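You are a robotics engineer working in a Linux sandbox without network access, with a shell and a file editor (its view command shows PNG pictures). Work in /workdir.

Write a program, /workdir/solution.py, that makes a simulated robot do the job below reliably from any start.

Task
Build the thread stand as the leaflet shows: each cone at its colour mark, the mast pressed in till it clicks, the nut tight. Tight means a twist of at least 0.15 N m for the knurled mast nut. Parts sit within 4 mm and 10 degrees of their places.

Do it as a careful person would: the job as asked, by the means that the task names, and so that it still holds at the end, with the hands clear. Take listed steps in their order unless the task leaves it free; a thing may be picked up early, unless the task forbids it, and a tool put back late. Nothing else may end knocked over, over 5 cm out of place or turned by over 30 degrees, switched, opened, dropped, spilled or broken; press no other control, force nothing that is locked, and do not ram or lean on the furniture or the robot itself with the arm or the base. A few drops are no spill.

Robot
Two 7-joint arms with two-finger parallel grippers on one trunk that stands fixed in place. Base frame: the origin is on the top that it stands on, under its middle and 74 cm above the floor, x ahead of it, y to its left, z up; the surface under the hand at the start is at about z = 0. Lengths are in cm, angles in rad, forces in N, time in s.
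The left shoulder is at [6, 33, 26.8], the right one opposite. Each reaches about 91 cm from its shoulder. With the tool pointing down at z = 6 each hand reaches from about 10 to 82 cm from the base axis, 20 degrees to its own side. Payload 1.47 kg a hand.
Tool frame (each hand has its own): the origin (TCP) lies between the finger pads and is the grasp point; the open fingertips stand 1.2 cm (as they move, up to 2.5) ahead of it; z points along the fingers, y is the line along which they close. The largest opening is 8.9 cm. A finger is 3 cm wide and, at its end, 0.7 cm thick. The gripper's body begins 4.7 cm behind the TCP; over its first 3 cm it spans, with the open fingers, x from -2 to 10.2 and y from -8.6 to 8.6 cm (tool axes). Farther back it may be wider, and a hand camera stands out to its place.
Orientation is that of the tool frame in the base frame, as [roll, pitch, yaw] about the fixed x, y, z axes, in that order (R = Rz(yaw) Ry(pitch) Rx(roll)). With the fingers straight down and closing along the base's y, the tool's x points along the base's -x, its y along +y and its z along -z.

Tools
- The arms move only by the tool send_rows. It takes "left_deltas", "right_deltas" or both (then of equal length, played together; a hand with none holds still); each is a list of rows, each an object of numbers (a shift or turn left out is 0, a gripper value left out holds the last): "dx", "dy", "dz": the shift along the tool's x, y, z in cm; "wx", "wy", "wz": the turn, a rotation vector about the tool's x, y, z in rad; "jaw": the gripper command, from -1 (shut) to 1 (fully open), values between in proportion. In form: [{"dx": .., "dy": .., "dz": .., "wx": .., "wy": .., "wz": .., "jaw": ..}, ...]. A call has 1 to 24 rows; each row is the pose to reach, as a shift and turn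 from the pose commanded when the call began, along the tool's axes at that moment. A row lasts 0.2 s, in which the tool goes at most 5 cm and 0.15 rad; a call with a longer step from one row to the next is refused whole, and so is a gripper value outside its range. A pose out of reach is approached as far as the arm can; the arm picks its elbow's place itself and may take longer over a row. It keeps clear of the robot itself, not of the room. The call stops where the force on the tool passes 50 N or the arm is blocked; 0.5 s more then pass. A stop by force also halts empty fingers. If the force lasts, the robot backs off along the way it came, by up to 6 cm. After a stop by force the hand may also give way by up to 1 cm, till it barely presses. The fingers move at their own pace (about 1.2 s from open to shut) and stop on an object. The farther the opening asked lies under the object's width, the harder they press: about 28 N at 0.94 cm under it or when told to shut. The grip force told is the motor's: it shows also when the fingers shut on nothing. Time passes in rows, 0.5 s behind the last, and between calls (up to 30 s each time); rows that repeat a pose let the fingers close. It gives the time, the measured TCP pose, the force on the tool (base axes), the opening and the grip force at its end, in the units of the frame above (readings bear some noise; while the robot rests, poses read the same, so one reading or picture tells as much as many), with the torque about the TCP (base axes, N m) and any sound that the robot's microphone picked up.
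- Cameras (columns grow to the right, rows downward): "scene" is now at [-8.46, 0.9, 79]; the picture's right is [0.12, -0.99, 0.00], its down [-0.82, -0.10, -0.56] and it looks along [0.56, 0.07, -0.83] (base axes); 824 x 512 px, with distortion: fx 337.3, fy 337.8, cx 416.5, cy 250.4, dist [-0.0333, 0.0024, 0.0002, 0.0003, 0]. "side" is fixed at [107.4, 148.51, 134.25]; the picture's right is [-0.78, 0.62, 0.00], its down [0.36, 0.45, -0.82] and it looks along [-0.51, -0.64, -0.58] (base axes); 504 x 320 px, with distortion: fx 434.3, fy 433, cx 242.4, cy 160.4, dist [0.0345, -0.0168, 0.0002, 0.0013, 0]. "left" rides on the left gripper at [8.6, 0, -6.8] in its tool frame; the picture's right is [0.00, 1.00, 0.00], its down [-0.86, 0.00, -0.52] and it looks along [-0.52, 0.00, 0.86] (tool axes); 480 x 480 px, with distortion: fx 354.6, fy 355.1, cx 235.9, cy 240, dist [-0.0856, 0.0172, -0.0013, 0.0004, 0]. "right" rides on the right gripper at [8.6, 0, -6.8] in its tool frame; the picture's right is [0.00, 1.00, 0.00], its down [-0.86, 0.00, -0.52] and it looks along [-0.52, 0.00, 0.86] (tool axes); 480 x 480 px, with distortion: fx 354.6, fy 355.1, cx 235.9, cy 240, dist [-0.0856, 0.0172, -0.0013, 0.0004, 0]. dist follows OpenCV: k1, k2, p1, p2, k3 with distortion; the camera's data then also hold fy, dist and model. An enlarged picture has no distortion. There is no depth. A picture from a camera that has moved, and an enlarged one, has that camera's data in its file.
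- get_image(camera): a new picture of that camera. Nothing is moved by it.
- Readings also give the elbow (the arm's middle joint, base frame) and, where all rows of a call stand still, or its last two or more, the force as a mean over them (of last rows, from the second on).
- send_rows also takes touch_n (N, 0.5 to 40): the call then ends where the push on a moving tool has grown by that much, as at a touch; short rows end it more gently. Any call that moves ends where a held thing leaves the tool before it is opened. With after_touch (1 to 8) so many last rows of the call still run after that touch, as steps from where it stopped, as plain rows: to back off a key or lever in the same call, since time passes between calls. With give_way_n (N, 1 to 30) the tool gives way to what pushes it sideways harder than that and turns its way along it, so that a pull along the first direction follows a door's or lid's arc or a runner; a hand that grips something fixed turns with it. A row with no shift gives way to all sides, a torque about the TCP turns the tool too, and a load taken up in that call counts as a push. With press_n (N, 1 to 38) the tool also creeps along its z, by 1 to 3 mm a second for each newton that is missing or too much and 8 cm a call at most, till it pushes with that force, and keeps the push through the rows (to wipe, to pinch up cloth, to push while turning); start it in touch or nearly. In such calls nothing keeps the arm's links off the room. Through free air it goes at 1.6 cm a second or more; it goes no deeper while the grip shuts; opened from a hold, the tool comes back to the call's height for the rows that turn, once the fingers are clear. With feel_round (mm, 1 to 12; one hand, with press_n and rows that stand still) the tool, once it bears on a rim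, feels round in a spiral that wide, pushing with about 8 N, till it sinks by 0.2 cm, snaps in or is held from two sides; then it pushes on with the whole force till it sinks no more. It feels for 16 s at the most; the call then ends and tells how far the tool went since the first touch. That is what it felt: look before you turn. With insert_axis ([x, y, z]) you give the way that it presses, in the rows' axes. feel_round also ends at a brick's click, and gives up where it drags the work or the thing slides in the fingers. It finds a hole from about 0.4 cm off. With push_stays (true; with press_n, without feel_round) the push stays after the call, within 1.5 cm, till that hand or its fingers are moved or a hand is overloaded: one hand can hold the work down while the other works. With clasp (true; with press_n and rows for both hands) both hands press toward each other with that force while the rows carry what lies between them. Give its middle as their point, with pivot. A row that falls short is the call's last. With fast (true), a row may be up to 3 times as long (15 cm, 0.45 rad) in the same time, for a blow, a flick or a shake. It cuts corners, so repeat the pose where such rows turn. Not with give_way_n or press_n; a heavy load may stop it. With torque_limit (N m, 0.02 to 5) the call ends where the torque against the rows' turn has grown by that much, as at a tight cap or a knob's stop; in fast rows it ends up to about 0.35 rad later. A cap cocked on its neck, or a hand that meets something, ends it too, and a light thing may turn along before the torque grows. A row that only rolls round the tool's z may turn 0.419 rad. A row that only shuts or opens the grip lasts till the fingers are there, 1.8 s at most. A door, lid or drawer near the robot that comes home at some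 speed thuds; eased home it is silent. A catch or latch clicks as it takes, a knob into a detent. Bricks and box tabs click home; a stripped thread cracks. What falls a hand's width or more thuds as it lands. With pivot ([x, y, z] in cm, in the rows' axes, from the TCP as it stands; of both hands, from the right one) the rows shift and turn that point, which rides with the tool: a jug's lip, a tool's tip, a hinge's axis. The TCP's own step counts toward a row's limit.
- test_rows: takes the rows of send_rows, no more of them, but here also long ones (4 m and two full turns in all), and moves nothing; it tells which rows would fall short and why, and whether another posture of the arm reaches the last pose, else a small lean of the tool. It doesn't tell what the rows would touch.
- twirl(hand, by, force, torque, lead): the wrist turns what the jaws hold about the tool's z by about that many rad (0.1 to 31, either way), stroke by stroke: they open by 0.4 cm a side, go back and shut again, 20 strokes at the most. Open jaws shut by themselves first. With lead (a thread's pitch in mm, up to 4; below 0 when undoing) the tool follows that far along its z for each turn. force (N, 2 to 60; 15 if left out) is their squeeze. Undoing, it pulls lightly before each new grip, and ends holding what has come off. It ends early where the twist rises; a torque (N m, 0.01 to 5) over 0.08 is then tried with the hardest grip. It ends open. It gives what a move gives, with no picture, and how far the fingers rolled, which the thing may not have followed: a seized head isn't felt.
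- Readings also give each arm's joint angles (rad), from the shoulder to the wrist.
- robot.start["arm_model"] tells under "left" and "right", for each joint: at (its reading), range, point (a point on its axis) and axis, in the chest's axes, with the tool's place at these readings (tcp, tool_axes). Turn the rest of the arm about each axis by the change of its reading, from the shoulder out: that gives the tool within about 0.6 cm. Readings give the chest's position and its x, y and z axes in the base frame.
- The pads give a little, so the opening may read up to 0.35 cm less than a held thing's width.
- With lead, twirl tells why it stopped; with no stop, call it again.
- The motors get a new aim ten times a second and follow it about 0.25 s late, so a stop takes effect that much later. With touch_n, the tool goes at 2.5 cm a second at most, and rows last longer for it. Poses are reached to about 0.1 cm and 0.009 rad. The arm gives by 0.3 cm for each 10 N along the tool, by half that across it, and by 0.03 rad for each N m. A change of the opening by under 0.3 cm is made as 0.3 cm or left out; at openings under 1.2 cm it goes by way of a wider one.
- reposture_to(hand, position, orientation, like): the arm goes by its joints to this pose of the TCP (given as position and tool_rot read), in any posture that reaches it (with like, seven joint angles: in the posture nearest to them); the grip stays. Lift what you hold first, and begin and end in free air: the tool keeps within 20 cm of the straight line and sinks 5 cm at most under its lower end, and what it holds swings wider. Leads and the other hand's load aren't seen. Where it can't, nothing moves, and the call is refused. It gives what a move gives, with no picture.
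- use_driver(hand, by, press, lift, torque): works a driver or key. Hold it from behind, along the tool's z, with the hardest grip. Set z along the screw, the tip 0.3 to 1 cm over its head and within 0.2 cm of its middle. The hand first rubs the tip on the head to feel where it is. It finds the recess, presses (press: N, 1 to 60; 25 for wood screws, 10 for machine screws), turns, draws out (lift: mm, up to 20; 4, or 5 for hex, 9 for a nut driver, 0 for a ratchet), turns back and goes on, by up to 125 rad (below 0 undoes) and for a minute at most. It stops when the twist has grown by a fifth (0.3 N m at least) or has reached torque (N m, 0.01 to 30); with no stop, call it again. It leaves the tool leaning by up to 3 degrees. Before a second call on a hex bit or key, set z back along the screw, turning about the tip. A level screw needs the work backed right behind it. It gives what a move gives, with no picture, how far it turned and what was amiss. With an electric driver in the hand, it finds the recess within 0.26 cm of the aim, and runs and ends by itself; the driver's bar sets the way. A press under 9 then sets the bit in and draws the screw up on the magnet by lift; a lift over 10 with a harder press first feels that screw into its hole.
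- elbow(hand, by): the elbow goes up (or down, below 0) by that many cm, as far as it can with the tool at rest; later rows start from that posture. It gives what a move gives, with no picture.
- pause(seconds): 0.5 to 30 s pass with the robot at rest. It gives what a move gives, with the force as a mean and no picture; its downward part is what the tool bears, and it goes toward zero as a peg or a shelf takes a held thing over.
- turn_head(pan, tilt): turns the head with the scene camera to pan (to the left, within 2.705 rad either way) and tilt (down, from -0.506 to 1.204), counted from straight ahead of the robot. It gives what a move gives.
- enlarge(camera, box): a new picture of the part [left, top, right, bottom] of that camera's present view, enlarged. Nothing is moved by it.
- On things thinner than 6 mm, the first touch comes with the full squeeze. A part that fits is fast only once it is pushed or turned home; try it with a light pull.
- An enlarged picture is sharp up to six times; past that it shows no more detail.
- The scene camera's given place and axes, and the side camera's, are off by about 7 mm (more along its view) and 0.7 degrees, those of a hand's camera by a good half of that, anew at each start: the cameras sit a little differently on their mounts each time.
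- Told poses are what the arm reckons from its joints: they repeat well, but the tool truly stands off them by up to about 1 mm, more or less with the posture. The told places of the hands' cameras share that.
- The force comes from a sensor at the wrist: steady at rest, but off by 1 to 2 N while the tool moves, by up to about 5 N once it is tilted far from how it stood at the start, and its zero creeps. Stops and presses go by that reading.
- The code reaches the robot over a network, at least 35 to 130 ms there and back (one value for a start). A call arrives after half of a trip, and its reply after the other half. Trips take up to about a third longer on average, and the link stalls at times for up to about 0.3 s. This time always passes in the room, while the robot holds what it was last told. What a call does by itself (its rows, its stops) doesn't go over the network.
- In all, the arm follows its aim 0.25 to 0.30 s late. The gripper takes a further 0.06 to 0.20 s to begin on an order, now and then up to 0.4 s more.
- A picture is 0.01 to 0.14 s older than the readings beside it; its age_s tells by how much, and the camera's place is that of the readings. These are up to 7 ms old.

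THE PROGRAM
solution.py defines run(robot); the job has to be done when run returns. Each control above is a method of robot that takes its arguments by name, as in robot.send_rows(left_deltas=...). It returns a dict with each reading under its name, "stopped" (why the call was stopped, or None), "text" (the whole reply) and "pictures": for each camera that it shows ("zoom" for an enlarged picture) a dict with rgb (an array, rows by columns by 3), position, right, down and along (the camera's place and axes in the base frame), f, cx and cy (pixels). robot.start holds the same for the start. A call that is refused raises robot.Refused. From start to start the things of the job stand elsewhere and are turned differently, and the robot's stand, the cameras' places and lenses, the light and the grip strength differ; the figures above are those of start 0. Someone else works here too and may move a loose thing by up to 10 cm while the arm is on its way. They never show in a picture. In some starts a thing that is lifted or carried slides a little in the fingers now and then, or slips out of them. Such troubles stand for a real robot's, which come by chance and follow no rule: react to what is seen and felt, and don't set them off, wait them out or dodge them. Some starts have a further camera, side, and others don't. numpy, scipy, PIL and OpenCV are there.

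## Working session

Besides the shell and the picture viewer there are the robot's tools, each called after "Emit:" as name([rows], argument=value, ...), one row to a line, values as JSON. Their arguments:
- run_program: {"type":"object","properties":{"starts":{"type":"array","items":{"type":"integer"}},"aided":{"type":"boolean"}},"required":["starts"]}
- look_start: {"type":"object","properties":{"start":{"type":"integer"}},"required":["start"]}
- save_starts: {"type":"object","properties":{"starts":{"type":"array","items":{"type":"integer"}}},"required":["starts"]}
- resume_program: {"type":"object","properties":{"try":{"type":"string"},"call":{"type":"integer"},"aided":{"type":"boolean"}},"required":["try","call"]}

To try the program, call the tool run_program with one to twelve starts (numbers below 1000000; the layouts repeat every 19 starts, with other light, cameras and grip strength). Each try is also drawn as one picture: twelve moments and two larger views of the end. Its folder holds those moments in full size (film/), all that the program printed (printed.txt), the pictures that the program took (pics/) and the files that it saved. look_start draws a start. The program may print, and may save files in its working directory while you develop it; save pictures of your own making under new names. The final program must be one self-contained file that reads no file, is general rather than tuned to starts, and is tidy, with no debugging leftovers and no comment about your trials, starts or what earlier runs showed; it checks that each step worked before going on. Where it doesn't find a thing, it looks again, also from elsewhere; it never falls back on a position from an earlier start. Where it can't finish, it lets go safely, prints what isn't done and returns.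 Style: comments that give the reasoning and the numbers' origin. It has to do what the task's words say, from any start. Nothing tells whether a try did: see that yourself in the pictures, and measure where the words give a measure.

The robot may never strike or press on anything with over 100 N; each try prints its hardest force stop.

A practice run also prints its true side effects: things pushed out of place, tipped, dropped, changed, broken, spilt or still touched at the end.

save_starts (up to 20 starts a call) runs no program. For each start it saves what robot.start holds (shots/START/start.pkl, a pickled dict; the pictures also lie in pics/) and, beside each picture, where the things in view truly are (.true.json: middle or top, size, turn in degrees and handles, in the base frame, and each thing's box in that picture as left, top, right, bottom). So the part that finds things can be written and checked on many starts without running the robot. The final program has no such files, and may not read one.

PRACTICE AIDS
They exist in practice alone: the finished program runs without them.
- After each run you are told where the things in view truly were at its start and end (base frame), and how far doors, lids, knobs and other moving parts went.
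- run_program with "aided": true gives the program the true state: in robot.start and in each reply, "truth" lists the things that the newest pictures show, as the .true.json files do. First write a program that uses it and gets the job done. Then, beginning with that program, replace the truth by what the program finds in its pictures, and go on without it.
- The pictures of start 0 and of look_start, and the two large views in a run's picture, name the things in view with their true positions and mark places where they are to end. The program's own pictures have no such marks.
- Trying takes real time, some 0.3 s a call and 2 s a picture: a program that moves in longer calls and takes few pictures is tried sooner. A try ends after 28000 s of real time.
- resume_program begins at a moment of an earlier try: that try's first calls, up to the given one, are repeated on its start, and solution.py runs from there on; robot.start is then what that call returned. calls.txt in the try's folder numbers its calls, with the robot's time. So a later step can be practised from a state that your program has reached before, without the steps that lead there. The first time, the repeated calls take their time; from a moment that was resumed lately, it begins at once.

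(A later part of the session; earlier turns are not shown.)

```bash
cd /workdir && ls && wc -l src/*.py
```

```text
dev
pics
runs
shots
solution.py
src
start0
tmp
    87 src/a_geometry.py
   173 src/b_shapes.py
   257 src/c_vision.py
   166 src/d_arm.py
   377 src/e_hand.py
   238 src/f_find.py
   223 src/g_plan.py
   280 src/h_track.py
   373 src/i_job.py
  2174 total
```

```bash
cd /workdir && cat src/h_track.py
```

```text
# ---------------------------------------------------------------------------
# Keeping track of where things are.
# ---------------------------------------------------------------------------

# Large and colourful parts come first, so that they are known when a small one
# is sought among them.
PARTS = Counter({**dict.fromkeys(CONE_COLOURS, 1), "saucer": 4, "holder": 4, "guide": 1, "mast": 1, "nut": 1, "pin": 4})
# The stated errors of the cameras' places (cm) and axes (rad).
HAND_MOUNT, SCENE_MOUNT = np.repeat([0.4, 0.008], 3), np.array([0.7, 0.7, 1.0, 0.012, 0.012, 0.012])
SWEEP = [np.array([x, y, 2.0]) for y in (0, 26, -26, 52, -52) for x in (56, 38)]      # close-ups that cover the table
SEEN = 0.42            # the edge support that confirms a thing where it is expected
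IN_SIGHT = 0.25        # the share of its edges that a picture has to show to tell anything


def corners(centres, half):
    return (np.reshape(centres, (-1, 1, 3)) + np.array(list(itertools.product((-1, 1), repeat=3))) * half).reshape(-1, 3)


def overview(rig):
    """The table in three enlarged pictures, with both arms out of the way."""
    for hand in rig.hands:
        hand.park()
    return [rig.look("scene", rig.scene_mount, corners((48.5, y, 4), (21.5, 28, 4))) for y in (40, 0, -40)]


def close_ups(hand, targets, half=None):
    """Pictures of a hand's camera from several sides; targets are (place, distance)."""
    hand.other.park()
    views = []
    for target, distance in targets:
        try:
            hand.view_from(np.array(target, float), distance, views)
        except Trouble as trouble:
            print(trouble)
        else:
            views.append(hand.look(None if half is None else corners(target, half)))
            views[-1].blockers += [hand.load] if hand.held else []
    return views


def look_around(rig, place):
    """Three close-ups of a place, by the hand of that side unless it is full."""
    hand = max(rig.hands, key=lambda hand: np.sign(hand.model.shoulder[1]) * place[1] - 25 * bool(hand.held))
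    return close_ups(hand, [((place[0] + ahead, place[1], 2), distance) for ahead, distance in ((0, 38), (-5, 32), (5, 32))])


def calibrate_hand(hand, base):
    """Calibrate a hand's camera on the base, seen from five sides, which gives
    its turn, and on its own open fingers, which give its place. Gives the base
    as this hand finds it, and the pictures."""
    hand.set_opening(FULL_OPENING)
    views = close_ups(hand, [(base.middle, distance) for distance in (35, 26, 35, 26, 30)], (11, 11, 0))
    sightings = [sighting for view in views if (sighting := sight(base, view))]
    if len(sightings) >= 3:
        bare = hand.look()
        bare.balls = None
        fingers = [(bare, Thing("fingers", hand.tool))] * 3
        base = base.at(calibrate(sightings, HAND_MOUNT, [1.5, 1.5, 0, 0.002, 0.002, 0.05], fingers) @ base.pose)
        note("calibrated", hand.name, len(sightings), hand.mount * np.repeat([10, 1000], 3), base.middle, support(fingers[0][1], [bare]), [round(support(base, [v])[0], 2) for v in views], draw=([bare], [fingers[0][1]], []))  #DEV
        if all(support(base, [view])[0] > SURE for view, _, _ in sightings):
            return base, views
    raise Trouble(f"the {hand.name} camera's pictures of the base don't agree")


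def find_base(rig):
    """The base in the overview or, failing that, in close-ups across the table."""
    for place in [None] + SWEEP:
        for base in search("base", overview(rig) if place is None else look_around(rig, place)[:1], []):
            return base.at(shifted(base.pose, -base.pose[2, 3] * UP))
    raise Trouble("the base is nowhere to be seen")


def read_marks(base, views):
    """The colour of the mark at each station."""
    def merit(x, colour):
        middle = Shape(colour, marks=[rectangle((2, 0.6), (x, MARK_Y, BASE_TOP))])
        return colouring(Thing("mark", base.pose, middle), views)

    merits = {(x, colour): merit(x, colour) for x in STATIONS for colour in CONE_COLOURS}
    return max(itertools.permutations(CONE_COLOURS), key=lambda order: sum(merits[pair] for pair in zip(STATIONS, order)))


def survey(rig):
    """Find the leaflet, the base, the boards and the parts, and on the way
    calibrate all three cameras. Gives the base and the order of its marks."""
    if not rig.things:
        leaflet = find_leaflet(rig.first_view) or find_leaflet(rig.look("scene", rig.scene_mount))
        if leaflet is None:
            raise Trouble("the leaflet isn't seen, so the arms can't be kept off it")
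        rig.things = [leaflet]
        for hand in rig.hands:
            hand.limit_shoulder()
    base = find_base(rig)
    (by_left, from_left), (by_right, from_right) = (calibrate_hand(hand, base) for hand in rig.hands)
    base.pose = between(by_left.pose, by_right.pose, 0.5)
    wide = overview(rig)
    sightings = [sighting for view in wide if (sighting := sight(base, view))]
    if not sightings or np.linalg.norm(by_left.middle - by_right.middle) > 0.5:
        raise Trouble("the cameras don't agree on where the base is")
    calibrate(sightings, SCENE_MOUNT)

    # The boards, as the hands see them, then fix the scene camera far from the base too.
    sightings = [(view, base, base.pose) for view, _, _ in sightings]
    boards, views = [], list(wide)
    for side in (1, -1):
        rough = find_board(wide, side)
        close = look_around(rig, rough.middle if rough else (47, 38 * side))
        board = find_board(close, side) or rough
        views += close
        boards += [board] if board else []
        sightings += [(view, board, rough.pose) for view in wide if rough and support(board, [view])[1] > 0.3]
    calibrate(sightings, SCENE_MOUNT)
    rig.things = [find_leaflet(rig.first_view) or rig.things[0], base]
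    rig.things += boards + [thing for board in boards for thing in furnishings(board, views)]
    for kind, count in PARTS.items():
        add_parts(rig, kind, count, views)
    note("survey scene", rig.scene_mount * np.repeat([10, 1000], 3), "missing", missing(rig), draw=(views, rig.things[1:], []))  #DEV
    return base, read_marks(base, from_left + from_right)


def add_parts(rig, kind, count, views, around=None):
    """Seek so many more parts of a kind. Pins are first sought in their cups."""
    for cup in [thing for thing in rig.things if thing.kind == "cup" and kind == "pin"]:
        pin = refine(Thing("pin", cup.pose), views, [0.1, 0.1, 0, 0.02, 0.02, 0], [cup])
        known = any(np.linalg.norm(thing.middle - pin.middle) < 1 for thing in rig.things)
        if count and not known and support(pin, views, hiders(pin, rig.things))[0] > SEEN:
            rig.things.append(pin)
            count -= 1
    if count:
        rig.things += [settled(thing, rig.things) for thing in search(kind, views, rig.things, count, around)]


def confirmed(thing, views, things):
    """Whether the pictures show a thing at its place; None if they can't tell."""
    others = hiders(thing, things)
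    edges, share = support(refine(thing, views, [0.15, 0.15, 0.05, 0.02, 0.02, 0.02], others), views, others)
    note("   confirm", thing.kind, thing.middle, "%.2f %.2f" % (edges, share))  #DEV
    return edges > SEEN if share > IN_SIGHT else None


def follow_stand(stand, views):
    """Find the stand again, up to 12 cm and 40 degrees from where it was."""
    base, guesses = stand[0], []
    view = max(views, key=lambda view: support(base, [view])[1])
    for yaw in np.arange(-0.7, 0.71, 0.05):
        turn = about(base.pose, (0, 0, 0, 0, 0, yaw))
        slid = slide(base.at(turn @ base.pose), view, 12, [thing.at(turn @ thing.pose) for thing in stand[1:]])
        guesses.append(slid.pose)
    scored = []
    for place in guesses + [base.pose]:
        others = [thing.at(place @ inverse(base.pose) @ thing.pose) for thing in stand[1:]]
        fit = refine(base.at(place), [view], [0.3, 0.3, 0, 0, 0, 0.03], others, (0.3, 0.2, 0.1))
        scored.append((support(fit, [view], others)[0], fit.pose))
    edges, place = max(scored, key=lambda pair: pair[0])
    note("follow stand %.2f" % edges, untwist(inverse(base.pose) @ place), draw=([view], [base.at(place)], []))  #DEV
    if edges < SEEN:
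        raise Trouble("the stand is not to be seen where it was, nor near there")
    return place


def missing(rig):
    """The parts that are neither held nor known to be anywhere."""
    return PARTS - Counter(thing.kind for thing in rig.things + [hand.held for hand in rig.hands if hand.held])


def restock(rig, stand, wide, needed):
    """Bring the loose parts up to date: forget those that the overview no
    longer shows, and seek the missing ones from close by. That starts where the
    overview hints at them and goes on to where they were last known. If none of
    the needed kind is left, it ends with a sweep of the whole table."""
    for thing in [thing for thing in rig.things if thing.kind in PARTS and thing not in stand]:
        if confirmed(thing, wide, rig.things) is False:
            rig.forget(thing)
    hints = [thing.middle for kind, count in missing(rig).items() for thing in search(kind, wide, rig.things, count)]
    places, rig.traces = hints + rig.traces, []
    unfitted = PARTS[needed] - sum(thing.kind == needed for thing in stand)
    note("restock", dict(missing(rig)), "hints", hints, "traces", places[len(hints):])  #DEV
    for number, place in enumerate(places + SWEEP):
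        if not missing(rig) or (number >= len(places) and missing(rig)[needed] < max(unfitted, 1)):
            return
        close = look_around(rig, place)
        for kind, count in missing(rig).items():
            add_parts(rig, kind, count, wide + close, np.r_[place[:2], 18])
        note("  looked round", place, "still missing", dict(missing(rig)), draw=(close, [t for t in rig.things if t.kind in PARTS], []))  #DEV


def glance(hand, thing):
    """An enlarged picture of a thing: by the hand's camera if that shows enough
    of it, else by the scene camera; None if neither does."""
    rig = hand.rig
    for camera, mount in ((hand.name, hand.mount), ("scene", rig.scene_mount)):
        view = rig.look(camera, mount, corners(apply(thing.pose, thing.shape.hull), 1.5))
        if support(thing, [view], hiders(thing, rig.things))[1] > IN_SIGHT:
            return view
    return None


def spot(hand, part):
    """A part's pose, fitted anew to one picture, or None if it isn't about
    where it was. What bears the part gives the depth that one picture lacks."""
    things, view = hand.rig.things, glance(hand, part)
    if view is None:
        return part.pose
    others = hiders(part, things)
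    lean = min(0.04, 0.07 / part.shape.radius)       # a long part's is known best, and would upset its ends most
    seen = refine(slide(part, view, 0.8, others), [view], [0.3, 0.3, 0.05, lean, lean, 0.1], others, (0.2, 0.12, 0.08))
    seen = refine(settled(seen, things), [view], [0.3, 0.3, 0, 0, 0, 0.1], others, (0.08, 0.05))
    note("spot", part.kind, seen.middle, seen.middle - part.middle, "sup %.2f %.2f" % support(seen, [view], others), draw=([view], [seen], others))  #DEV
    return seen.pose if support(seen, [view], others)[0] > SEEN else None


def height_above(part, views, things):
    """How far a part stands above its place on the stand, or None if the
    pictures don't show it there."""
    others = hiders(part, things)
    fits = [refine(part.at(shifted(part.pose, rise * UP)), views, [0.1, 0.1, 0.2, 0.02, 0.02, 0.02], others)
            for rise in (0, -0.3, 0.3, 0.6, 0.9)]
    best = max(fits, key=lambda fit: support(fit, views, others)[0] - 0.03 * abs(fit.middle - part.middle)[2])
    note("height", part.kind, best.middle - part.middle, "sup %.2f %.2f" % support(best, views, others), draw=(views, [best], others))  #DEV
    return (best.middle - part.middle)[2] if support(best, views, others)[0] > SEEN else None


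def find_slide(hand, views, others):
    """Where the load has got to, if it has slid over the pads by up to 1.5 cm
    and 20 degrees. Among equals the least slide is taken."""
    load, pads, guesses = hand.load, hand.tool @ pose(1.2 * UP), []
    for angle in np.arange(-9, 10) * 0.04:
        turned = about(pads, (0, 0, 0, 0, angle, 0)) @ load.pose
        shift, score = best_shift([(view, load.at(turned), others) for view in views], 1.5, pads[:3, [0, 2]].T)
        guesses.append((score - 0.05 * np.linalg.norm(shift) - 0.25 * abs(angle), shifted(turned, shift)))
    return max(guesses, key=lambda guess: guess[0])[1]


def gauge(hand, base, target, entry):
    """Measure how the held part sits in the fingers, and where the base is and
    the pin or mast (target) that the part goes on. The hand's camera and the
    scene camera see them from two sides at once, so the errors of the arm and
    of the cameras' places drop out of the distance between them. entry is the
    point where the part goes in or on. Gives the base's pose and that point."""
    rig, load = hand.rig, hand.load
    things = [load, base] + [target] * (target is not base)
    points = np.vstack([corners(entry, 2.5)] + [apply(t.pose, t.shape.hull) for t in things if t is not base])
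    views = [hand.look(points), rig.look("scene", rig.scene_mount, points)]
    others = [hiders(thing, rig.things + [load]) for thing in things]
    pads, eyes = hand.tool @ pose(1.2 * UP), [view.eye for view in views]

    # The unknowns: the load's shift and turn (0 to 5), the stand's (6 to 11),
    # the target's play in its hole (12, 13) and the scene camera's shift.
    sigma = np.r_[0.15, 0.08, 0.15, 0.02, 0.04, 0.01, 0.3, 0.3, 0.08, 0, 0, 0.01, 0.04, 0.04, 0.3, 0.3, 0.3]

    def moves(x):
        whole = about(base.pose, x[6:12])
        return about(pads, x[:6]), whole, shifted(whole, np.r_[x[12:14], 0] * (target is not base))

    def place(x, k):
        camera, i = divmod(k, len(things))
        return shifted(eyes[camera], -camera * x[14:]), moves(x)[i] @ things[i].pose

    x = np.zeros(17)
    x[6:9] = best_shift([(views[0], base, others[1])], 0.6)[0] @ base.pose[:3, :3]
    x[14:] = best_shift([(views[1], thing.at(move @ thing.pose), hidden)
                         for thing, move, hidden in zip(things, moves(x), others)], 0.5, eyes[1][:3, :2].T)[0]
    told = views[1].told
    views[1].told = shifted(told, -x[14:])
    before = load.pose  #DEV
    slid = find_slide(hand, views, others[0])
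    note("  slide", "%.2f %.2f" % (support(load, views, others[0])[0], support(load.at(slid), views, others[0])[0]), untwist(inverse(pads) @ slid @ inverse(before) @ pads) * np.repeat([10, 57.3], 3))  #DEV
    load.pose = slid
    x = fit_edges([(view, thing, hidden) for view in views for thing, hidden in zip(things, others)], place, sigma,
                  (0.25, 0.15, 0.1, 0.06, 0.05), x)
    views[1].told = shifted(told, -x[14:])
    found = [thing.at(move @ thing.pose) for thing, move in zip(things, moves(x))]
    note("gauge", load.kind, "load", untwist(inverse(pads) @ found[0].pose @ inverse(before) @ pads) * np.repeat([10, 57.3], 3), "base", x[6:9] * 10, "%.2f" % np.degrees(x[11]), "play", x[12:14] * 10, "scene", x[14:] * 10, "sup", np.ravel([[support(t, [v], h) for t, h in zip(found, others)] for v in views]), draw=(views, found, [t for t in hiders(base, rig.things) if t not in things]))  #DEV
    for thing, hidden in zip(found[:2], others):
        if support(thing, views, hidden)[0] < SEEN:
            raise Trouble(f"the {thing.name} is not where it should be seen")
    hand.held.pose = inverse(hand.tool) @ found[0].pose
    return found[1].pose, apply(moves(x)[2], entry)
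```

```bash
cd /workdir && cat src/i_job.py
```

```text
# ---------------------------------------------------------------------------
# The job.
# ---------------------------------------------------------------------------

# A step brings a part's foot to (x, ROW_Y, seat) in the base's frame. On its
# way down the foot meets the hole or the pin at the height entry, and can't
# catch any more below rim. on is the number of the stand's piece that takes it.
Step = namedtuple("Step", "kind x seat entry rim on")
PIN_FOOT = MAST_FOOT = 0.8           # the depth of the holes, as felt
PIN_TOP, MAST_TOP = PIN_FOOT + 9, MAST_FOOT + 18.75
GUIDE_FOOT, NUT_FOOT = MAST_FOOT + 16.5, MAST_FOOT + 17.5
THREAD = 0.6           # the nut rests this far above its tight place: six turns of an M6 thread
PITCH_MM = 1.0
TWIST = 0.2            # N m; a third over what counts as tight
TOLERANCE = 0.4        # the task's
# Where the load's foot is held for gauging: (above the entry, aside). A saucer
# and the guide would hide what they go on, and a pin or the mast is measured
# again right over its hole.
GAUGING = {"pin": ((10, 0), (1.2, 0)), "mast": ((9, 0), (1.2, 0)), "saucer": ((4.5, 0),), "guide": ((2.5, 2.5),)}
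TRIES = 7              # for any one step


def leaflet_steps(marks):
    steps = [Step("pin", x, PIN_FOOT, BASE_TOP, BASE_TOP, 0) for x in STATIONS]
    for kinds, seat in ((["saucer"] * 4, BASE_TOP), (["holder"] * 4, BASE_TOP + 0.27), (marks, BASE_TOP + 0.27)):
        steps += [Step(kind, x, seat, PIN_TOP, PIN_TOP, 1 + i) for i, (kind, x) in enumerate(zip(kinds, STATIONS))]
    mast = len(steps) + 1
    return steps + [Step("mast", 0, MAST_FOOT, SOCKET_TOP, SOCKET_TOP, 0),
                    Step("guide", 0, GUIDE_FOOT, MAST_TOP, NUT_FOOT, mast),
                    Step("nut", 0, NUT_FOOT + THREAD, MAST_TOP, MAST_TOP, mast)]


def grip(hand, grasp, stop):
    """Come down on a part and shut the fingers on it. Gives the stop as it was
    made, or None if the part isn't there."""
    rig, part = hand.rig, stop.part
    flat = [thing for thing in rig.things if thing.kind in BEARERS]
    solid = [thing for thing in rig.things if thing.kind not in BEARERS and thing is not part]
    # The jaws open wider where there is room for it.
    openings = [grasp.width + play for play in (2.0, 1.4) if room(stop.tool, grasp.width + play, solid) > 0.6
                and room(stop.tool, grasp.width + play, flat, 0, [0]) > 0.12] + [grasp.width + LEAST_PLAY]
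    hand.other.park()
    hand.set_opening(openings[0])
    hand.travel(stop.joints)
    seen = spot(hand, part)
    if seen is None:
        return None
    part.pose = seen
    stop = best_stop(hand, part, grasp, steady=True)
    if stop is None:
        raise Trouble(f"the fingers have no room round the {part.name}")
    hand.move(stop.hover)
    hand.approach(stop.tool)
    # 1 cm under the part's width the fingers press with their whole force.
    hand.set_opening(max(grasp.width - 1.0, 0))
    note("grip", hand.opening, "for", grasp.width, "off", 10 * (hand.tool[:3, 3] - stop.tool[:3, 3]))  #DEV
    if abs(hand.opening - grasp.width) > 0.4:
        hand.set_opening(openings[0])
        return None
    return stop


def release(hand):
    """Open the fingers, not by much since they may be among things, and go up."""
    hand.held = None
    hand.set_opening(hand.opening + LEAST_PLAY + 0.2)
    hand.withdraw()


def carry_over(hand, *choices):
    """Bring the load over a seat that its grasp suits, or give None. Each choice
    is a list of seats; the first easy one is taken, else the least hard."""
    grasp, best = Grasp(0, inverse(hand.held.pose), hand.held_width), None
    for seats in choices:
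        best = best_seat(hand, seats, grasp, best.cost if best else np.inf) or best
        if best and best.cost < EASY:
            break
    if best:
        hand.other.park()
        hand.travel(best.joints)
    return best


def set_down(hand, *choices):
    """Lay the load on the table in one of these ways, if its grasp suits any."""
    stop = carry_over(hand, *choices)
    if stop is not None:
        if not hand.move(shifted(stop.tool, 0.6 * UP), 0.4, touch_n=4):
            hand.move(shifted(stop.tool, -0.2 * UP), 0.08, touch_n=2.5)
        hand.rig.things.append(settled(stop.part, hand.rig.things))
        release(hand)
    return stop is not None


def put_aside(hand):
    """Set the load down anywhere; a pin or mast held from above has to stand."""
    load, things = hand.load, hand.rig.things
    upright = [rest for spot in free_spots(load, things) for rest in resting_seats(load, spot, True)]
    if not (set_down(hand, *resting_places(load, things)) or set_down(hand, *upright)):
        raise Trouble(f"there is no place to set the {load.name} down")


def aim_load(hand, place):
    """The tool pose that brings the load to a pose, or to the nearest like one."""
    load = hand.load
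    if load.shape.boxes:
        turn = max((place @ alike(load))[:, :3, :3], key=lambda turn: turn[:, 0] @ load.pose[:3, 0])
    else:
        turn = least_turn(load.axis, place[:3, 2]) @ load.pose[:3, :3]
    return pose(place[:3, 3], turn) @ inverse(hand.held.pose)


def lower(hand, entry, step, end):
    """Lower the load, which hangs just over the entry, till its foot is at the
    height end in the base's frame: slowly past the rim and at the seat, faster
    in between. Where the rim holds it up, a firmer push lets the chamfer lead
    it in; failing that, the hand feels round for the hole."""
    def foot():
        return hand.load.pose[2, 3] - entry[2] + step.entry

    for force in (3, 7):
        for height, pace in ((step.rim - 0.65, 0.1), (end + 0.6, 0.3), (end - 0.3, 0.08)):
            # The force reading errs by 2 N more in the faster stretch.
            if foot() > height + 0.1 and hand.rise(height - foot(), pace, touch_n=force + 2 * (pace > 0.1)):
                break
        note("   lowered to %.2f for %.2f" % (foot(), end), hand.reading("wrist_force"))  #DEV
        if foot() < min(end + 0.5, step.rim - 0.3):
            return
    hand.send([np.zeros(6)] * 4, press_n=6, feel_round=4, insert_axis=(-hand.tool[2, :3]).tolist())
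    note("   felt to %.2f" % foot(), hand.reading("wrist_force"))  #DEV
    if foot() > step.rim - 0.3:
        raise Trouble(f"the {hand.held.name} doesn't find its way in")


class Job:
    def __init__(self, robot):
        self.rig = Rig(robot)
        self.steps = leaflet_steps(CONE_COLOURS)       # till the marks are read
        self.stand = []          # the base, then the parts fitted so far
        self.clicked = self.tight = self.troubled = False
        self.setbacks = 0        # of the load that is held now

    @property
    def step(self):
        return self.steps[min(len(self.stand), len(self.steps)) - 1]

    def placed(self, step):
        return Thing(step.kind, self.stand[0].pose @ pose((step.x, ROW_Y, step.seat)))

    def move_stand(self, place):
        move = shifted(place, -place[2, 3] * UP) @ inverse(self.stand[0].pose)
        for thing in self.stand:
            thing.pose = move @ thing.pose

    def seats(self):
        """The next part's place. The palm may meet the pin's top before a saucer
        or holder is down, so these may be let go to slide the last bit."""
        seat = self.placed(self.step)
        short = ((0.15, 0.4), (0.3, 0.8), (0.6, 1.3)) * (seat.kind in ("saucer", "holder"))
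        return [(0, seat)] + [(cost, seat.at(shifted(seat.pose, by * UP))) for cost, by in short]

    def look_about(self):
        base, marks = survey(self.rig)
        self.stand, self.steps = [base], leaflet_steps(marks)

    def fetch(self):
        """Take up the next part, in a grasp that suits its seat."""
        rig, seats = self.rig, self.seats()
        for _ in range(4):
            loose = [thing for thing in rig.things if thing.kind in PARTS and thing not in self.stand]
            parts = [thing for thing in loose if thing.kind == self.step.kind]
            if not parts:
                raise Trouble(f"no loose {seats[0][1].name} is known")
            plan = plan_next(rig, parts, seats, loose)
            hand, part = plan.hand, plan.pick.part
            note("plan", part.kind, part.middle, hand.name, "cost %.1f" % plan.cost, "direct" if plan.seats is seats else "detour", untwist(plan.grasp.tool))  #DEV
            stop = grip(hand, plan.grasp, plan.pick)
            if stop is None:
                rig.forget(part)
                raise Trouble(f"the {part.name} is no longer where it was")
            # The fingers centre the part between them.
            hand.held = part.at(shifted(inverse(plan.grasp.tool), undo(hand.tool, stop.tool[:3, 3]) * [1, 0, 1]))
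            hand.held_width, self.setbacks = hand.opening, 0
            rig.things.remove(part)
            hand.withdraw()
            if plan.seats is seats:
                return hand
            if not set_down(hand, plan.seats):
                put_aside(hand)
        raise Trouble(f"the {seats[0][1].name} can't be got hold of as it has to be")

    def fit_part(self):
        """Fetch the next part, measure it against its place, put it on, and
        see that it has stayed there."""
        step, rig = self.step, self.rig
        hand = next((hand for hand in rig.hands if hand.held), None) or self.fetch()
        stop = carry_over(hand, self.seats()) if hand.held.kind == step.kind and self.setbacks < 3 else None
        if stop is None:
            put_aside(hand)
            raise Trouble("the part had to be set down for a new grasp")
        base = self.stand[0]
        for above, aside in GAUGING.get(step.kind, ((2.7, 0),)):
            entry = apply(base.pose, (step.x, ROW_Y, step.entry))
            hand.approach(aim_load(hand, pose(entry + above * UP + aside * hand.tool[:3, 1], base.pose[:3, :3])), 1.0)
            place, entry = gauge(hand, base, self.stand[step.on], entry)
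            self.move_stand(place)
        if aside:
            hand.approach(aim_load(hand, pose(entry + 2 * UP, base.pose[:3, :3])))
        hand.approach(aim_load(hand, pose(entry + 0.35 * UP, base.pose[:3, :3])), 0.3)
        # The arm lands on whole millimetres, so only whole ones can be made good.
        miss = (entry - hand.load.pose[:3, 3]) * [1, 1, 0]
        if abs(miss).max() > 0.06:
            hand.move(shifted(hand.aim, miss.round(1)))
        note("   miss mm", 10 * miss[:2], 10 * (entry - hand.load.pose[:3, 3])[:2])  #DEV
        rig.sounds = ""
        lower(hand, entry, step, stop.part.pose[2, 3])
        release(hand)
        seat = self.placed(step)
        rig.traces.append(seat.middle)
        view = glance(hand, seat)
        if view is None or not self.admit([view]):
            raise Trouble(f"the {seat.name} isn't seen at its place")

    def admit(self, views):
        """Count the next part as fitted if the pictures show it at its place.
        One that hangs above it is a loose part, to be put on anew."""
        rig, part = self.rig, self.placed(self.step)
        above = height_above(part, views, rig.things)
        if above is None:
            return False
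        rig.traces = []
        rig.things.append(part)
        # A nut may be anywhere on its thread.
        if -TOLERANCE - THREAD * (part.kind == "nut") < above < TOLERANCE:
            self.stand.append(part)
            return True
        part.pose = shifted(part.pose, above * UP)
        return False

    def grip_from_above(self, height, widths):
        """Grip the newest part of the stand with an upright hand, its TCP at
        that height of the part. widths are the part's, along its y and its x."""
        rig, part = self.rig, self.stand[-1]
        loose = rig.replace(part, part.at(part.pose))
        try:
            options = [(stop, hand, grasp) for hand in rig.hands for quarter, width in enumerate(widths)
                       for grasp in [Grasp(0, pose(height * UP, spin(2, quarter * np.pi / 2) @ DOWN), width)]
                       if (stop := best_stop(hand, loose, grasp))]
            if not options:
                raise Trouble(f"no hand gets at the {part.name} from above")
            stop, hand, grasp = min(options, key=lambda option: option[0].cost)
            stop = grip(hand, grasp, stop)
        finally:
            rig.replace(loose, part)
        if stop is None:
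            rig.forget(self.stand.pop())
            raise Trouble(f"the {part.name} is no longer where it was put")
        return hand

    def press_mast(self):
        """Press the mast home. It would slide through the fingers, so they hold
        it where the palm comes to bear on its stud."""
        rig, hand = self.rig, self.grip_from_above(14.3, (1.0, 1.8))
        rig.call("pause", seconds=0.6)
        idle, pushed = hand.reading("wrist_force"), np.zeros(6)
        for _ in range(45):
            force = hand.reading("wrist_force") - idle
            # A catch takes 35 N at most, and the robot stops at 50.
            if force[2] > 42 or "snap" in rig.sounds or "click" in rig.sounds:
                break
            # A step adds 1.5 N. The arm bends aside as it pushes, which would
            # drag the base, so the hand yields to that: 0.015 cm is one newton.
            step = np.r_[np.r_[0.012 * force[:2], -0.12] @ hand.aim[:3, :3], 0, 0, 0]
            pushed += step
            if hand.send([step])["stopped"]:
                break
        hand.send([-0.85 * pushed * (i + 1) / 10 for i in range(10)])
        # Where no click was heard, a light pull tells whether the catch has taken.
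        self.clicked = "snap" in rig.sounds or "click" in rig.sounds or hand.rise(1.5, 0.06, touch_n=8)
        note("pressed", force, repr(rig.sounds), self.clicked)  #DEV
        release(hand)
        if not self.clicked:
            raise Trouble("the mast didn't click")

    def tighten_nut(self):
        """Start the nut on its thread under a light push, run it down, and turn
        it till the wrist feels the twist."""
        rig, nut, width = self.rig, self.stand[-1], 2 * SHAPES["nut"].tubes[0].r0
        hand = self.grip_from_above(2.7, (width,))
        # A quarter turn starts it; a wrist that lacks the room goes back first.
        lack = 1.8 - (hand.model.limits[6, 1] - hand.joints[6] * hand.model.signs[6])
        if lack > 0:
            hand.set_opening(width + LEAST_PLAY)
            hand.move(hand.aim @ pose(turn=spin(2, -lack)))
            hand.set_opening(width - 1.0)
        hand.send([np.r_[0, 0, 0, 0, 0, 0.2 * (i + 1)] for i in range(8)], press_n=4, torque_limit=TWIST)
        rolled, stiff = 0.0, False
        for _ in range(6):
            reply = rig.call("twirl", hand=hand.name, by=12.0, force=15, torque=TWIST, lead=PITCH_MM)
            rolled, stiff = rolled + reply["fingers rolled"], "rose to the torque" in reply["text"]
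            if stiff or reply["stopped"]:
                break
        hand.aim = hand.tool
        hand.withdraw()
        home = nut.at(self.stand[0].pose @ pose((0, ROW_Y, NUT_FOOT)))
        points = corners(home.middle, 3)
        views = [hand.look(points), rig.look("scene", rig.scene_mount, points)]
        above = height_above(home, views, [thing for thing in rig.things if thing is not nut])
        note("nut rolled", rolled, stiff, above)  #DEV
        self.tight = stiff and above is not None and above < THREAD / 2
        if not self.tight:
            raise Trouble("the nut isn't down and tight yet")

    def recover(self):
        """After a trouble: get the hands clear, and see how things lie now."""
        rig = self.rig
        for hand in rig.hands:
            hand.withdraw()
        if not self.stand:
            return
        self.setbacks += 1
        wide = overview(rig)
        self.move_stand(follow_stand(self.stand, wide))
        # A part that slipped out over its place may have dropped right into it.
        seat = self.placed(self.step)
        if seat.kind in missing(rig) and any(np.linalg.norm((trace - seat.middle)[:2]) < 4 for trace in rig.traces):
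            self.admit(look_around(rig, seat.middle))
        restock(rig, self.stand, wide, self.step.kind)

    def next_action(self):
        if self.troubled:
            return self.recover
        if not self.stand:
            return self.look_about
        if self.stand[-1].kind == "mast" and not self.clicked:
            return self.press_mast
        if len(self.stand) <= len(self.steps):
            return self.fit_part
        return None if self.tight else self.tighten_nut

    def build(self):
        """Work through the leaflet, with a few tries for each of its steps."""
        tries = Counter()
        while (action := self.next_action()) and tries[action, len(self.stand)] < TRIES:
            tries[action, len(self.stand)] += 1
            checkpoint(self, f"{len(self.stand)}{action.__name__[0]}{tries[action, len(self.stand)]}")  #DEV
            try:
                action()
                self.troubled = False
            except (Trouble, ValueError) as trouble:       # the latter from a fit that has nothing to go by
                print(f"Trouble: {trouble}.")
                note("!! TROUBLE", trouble, "" if isinstance(trouble, Trouble) else __import__("traceback").format_exc())  #DEV
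                self.troubled = True

    def finish(self):
        """Let go of what is still held, clear the hands away, and tell the outcome."""
        for hand in self.rig.hands:
            for action in (hand.withdraw, lambda: hand.held and put_aside(hand), hand.park):
                try:
                    action()
                except Trouble as trouble:
                    print(f"Trouble: {trouble}.")
        left = [Thing(step.kind, pose()).name for step in self.steps[max(len(self.stand) - 1, 0):]]
        left += ["the mast's click"] * (not self.clicked) + ["tightening the nut"] * (not self.tight)
        print("Not done: " + ", ".join(left) + "." if left else "The thread stand is built.")


def run(robot):
    job = Job(robot)
    job.build()
    job.finish()
```

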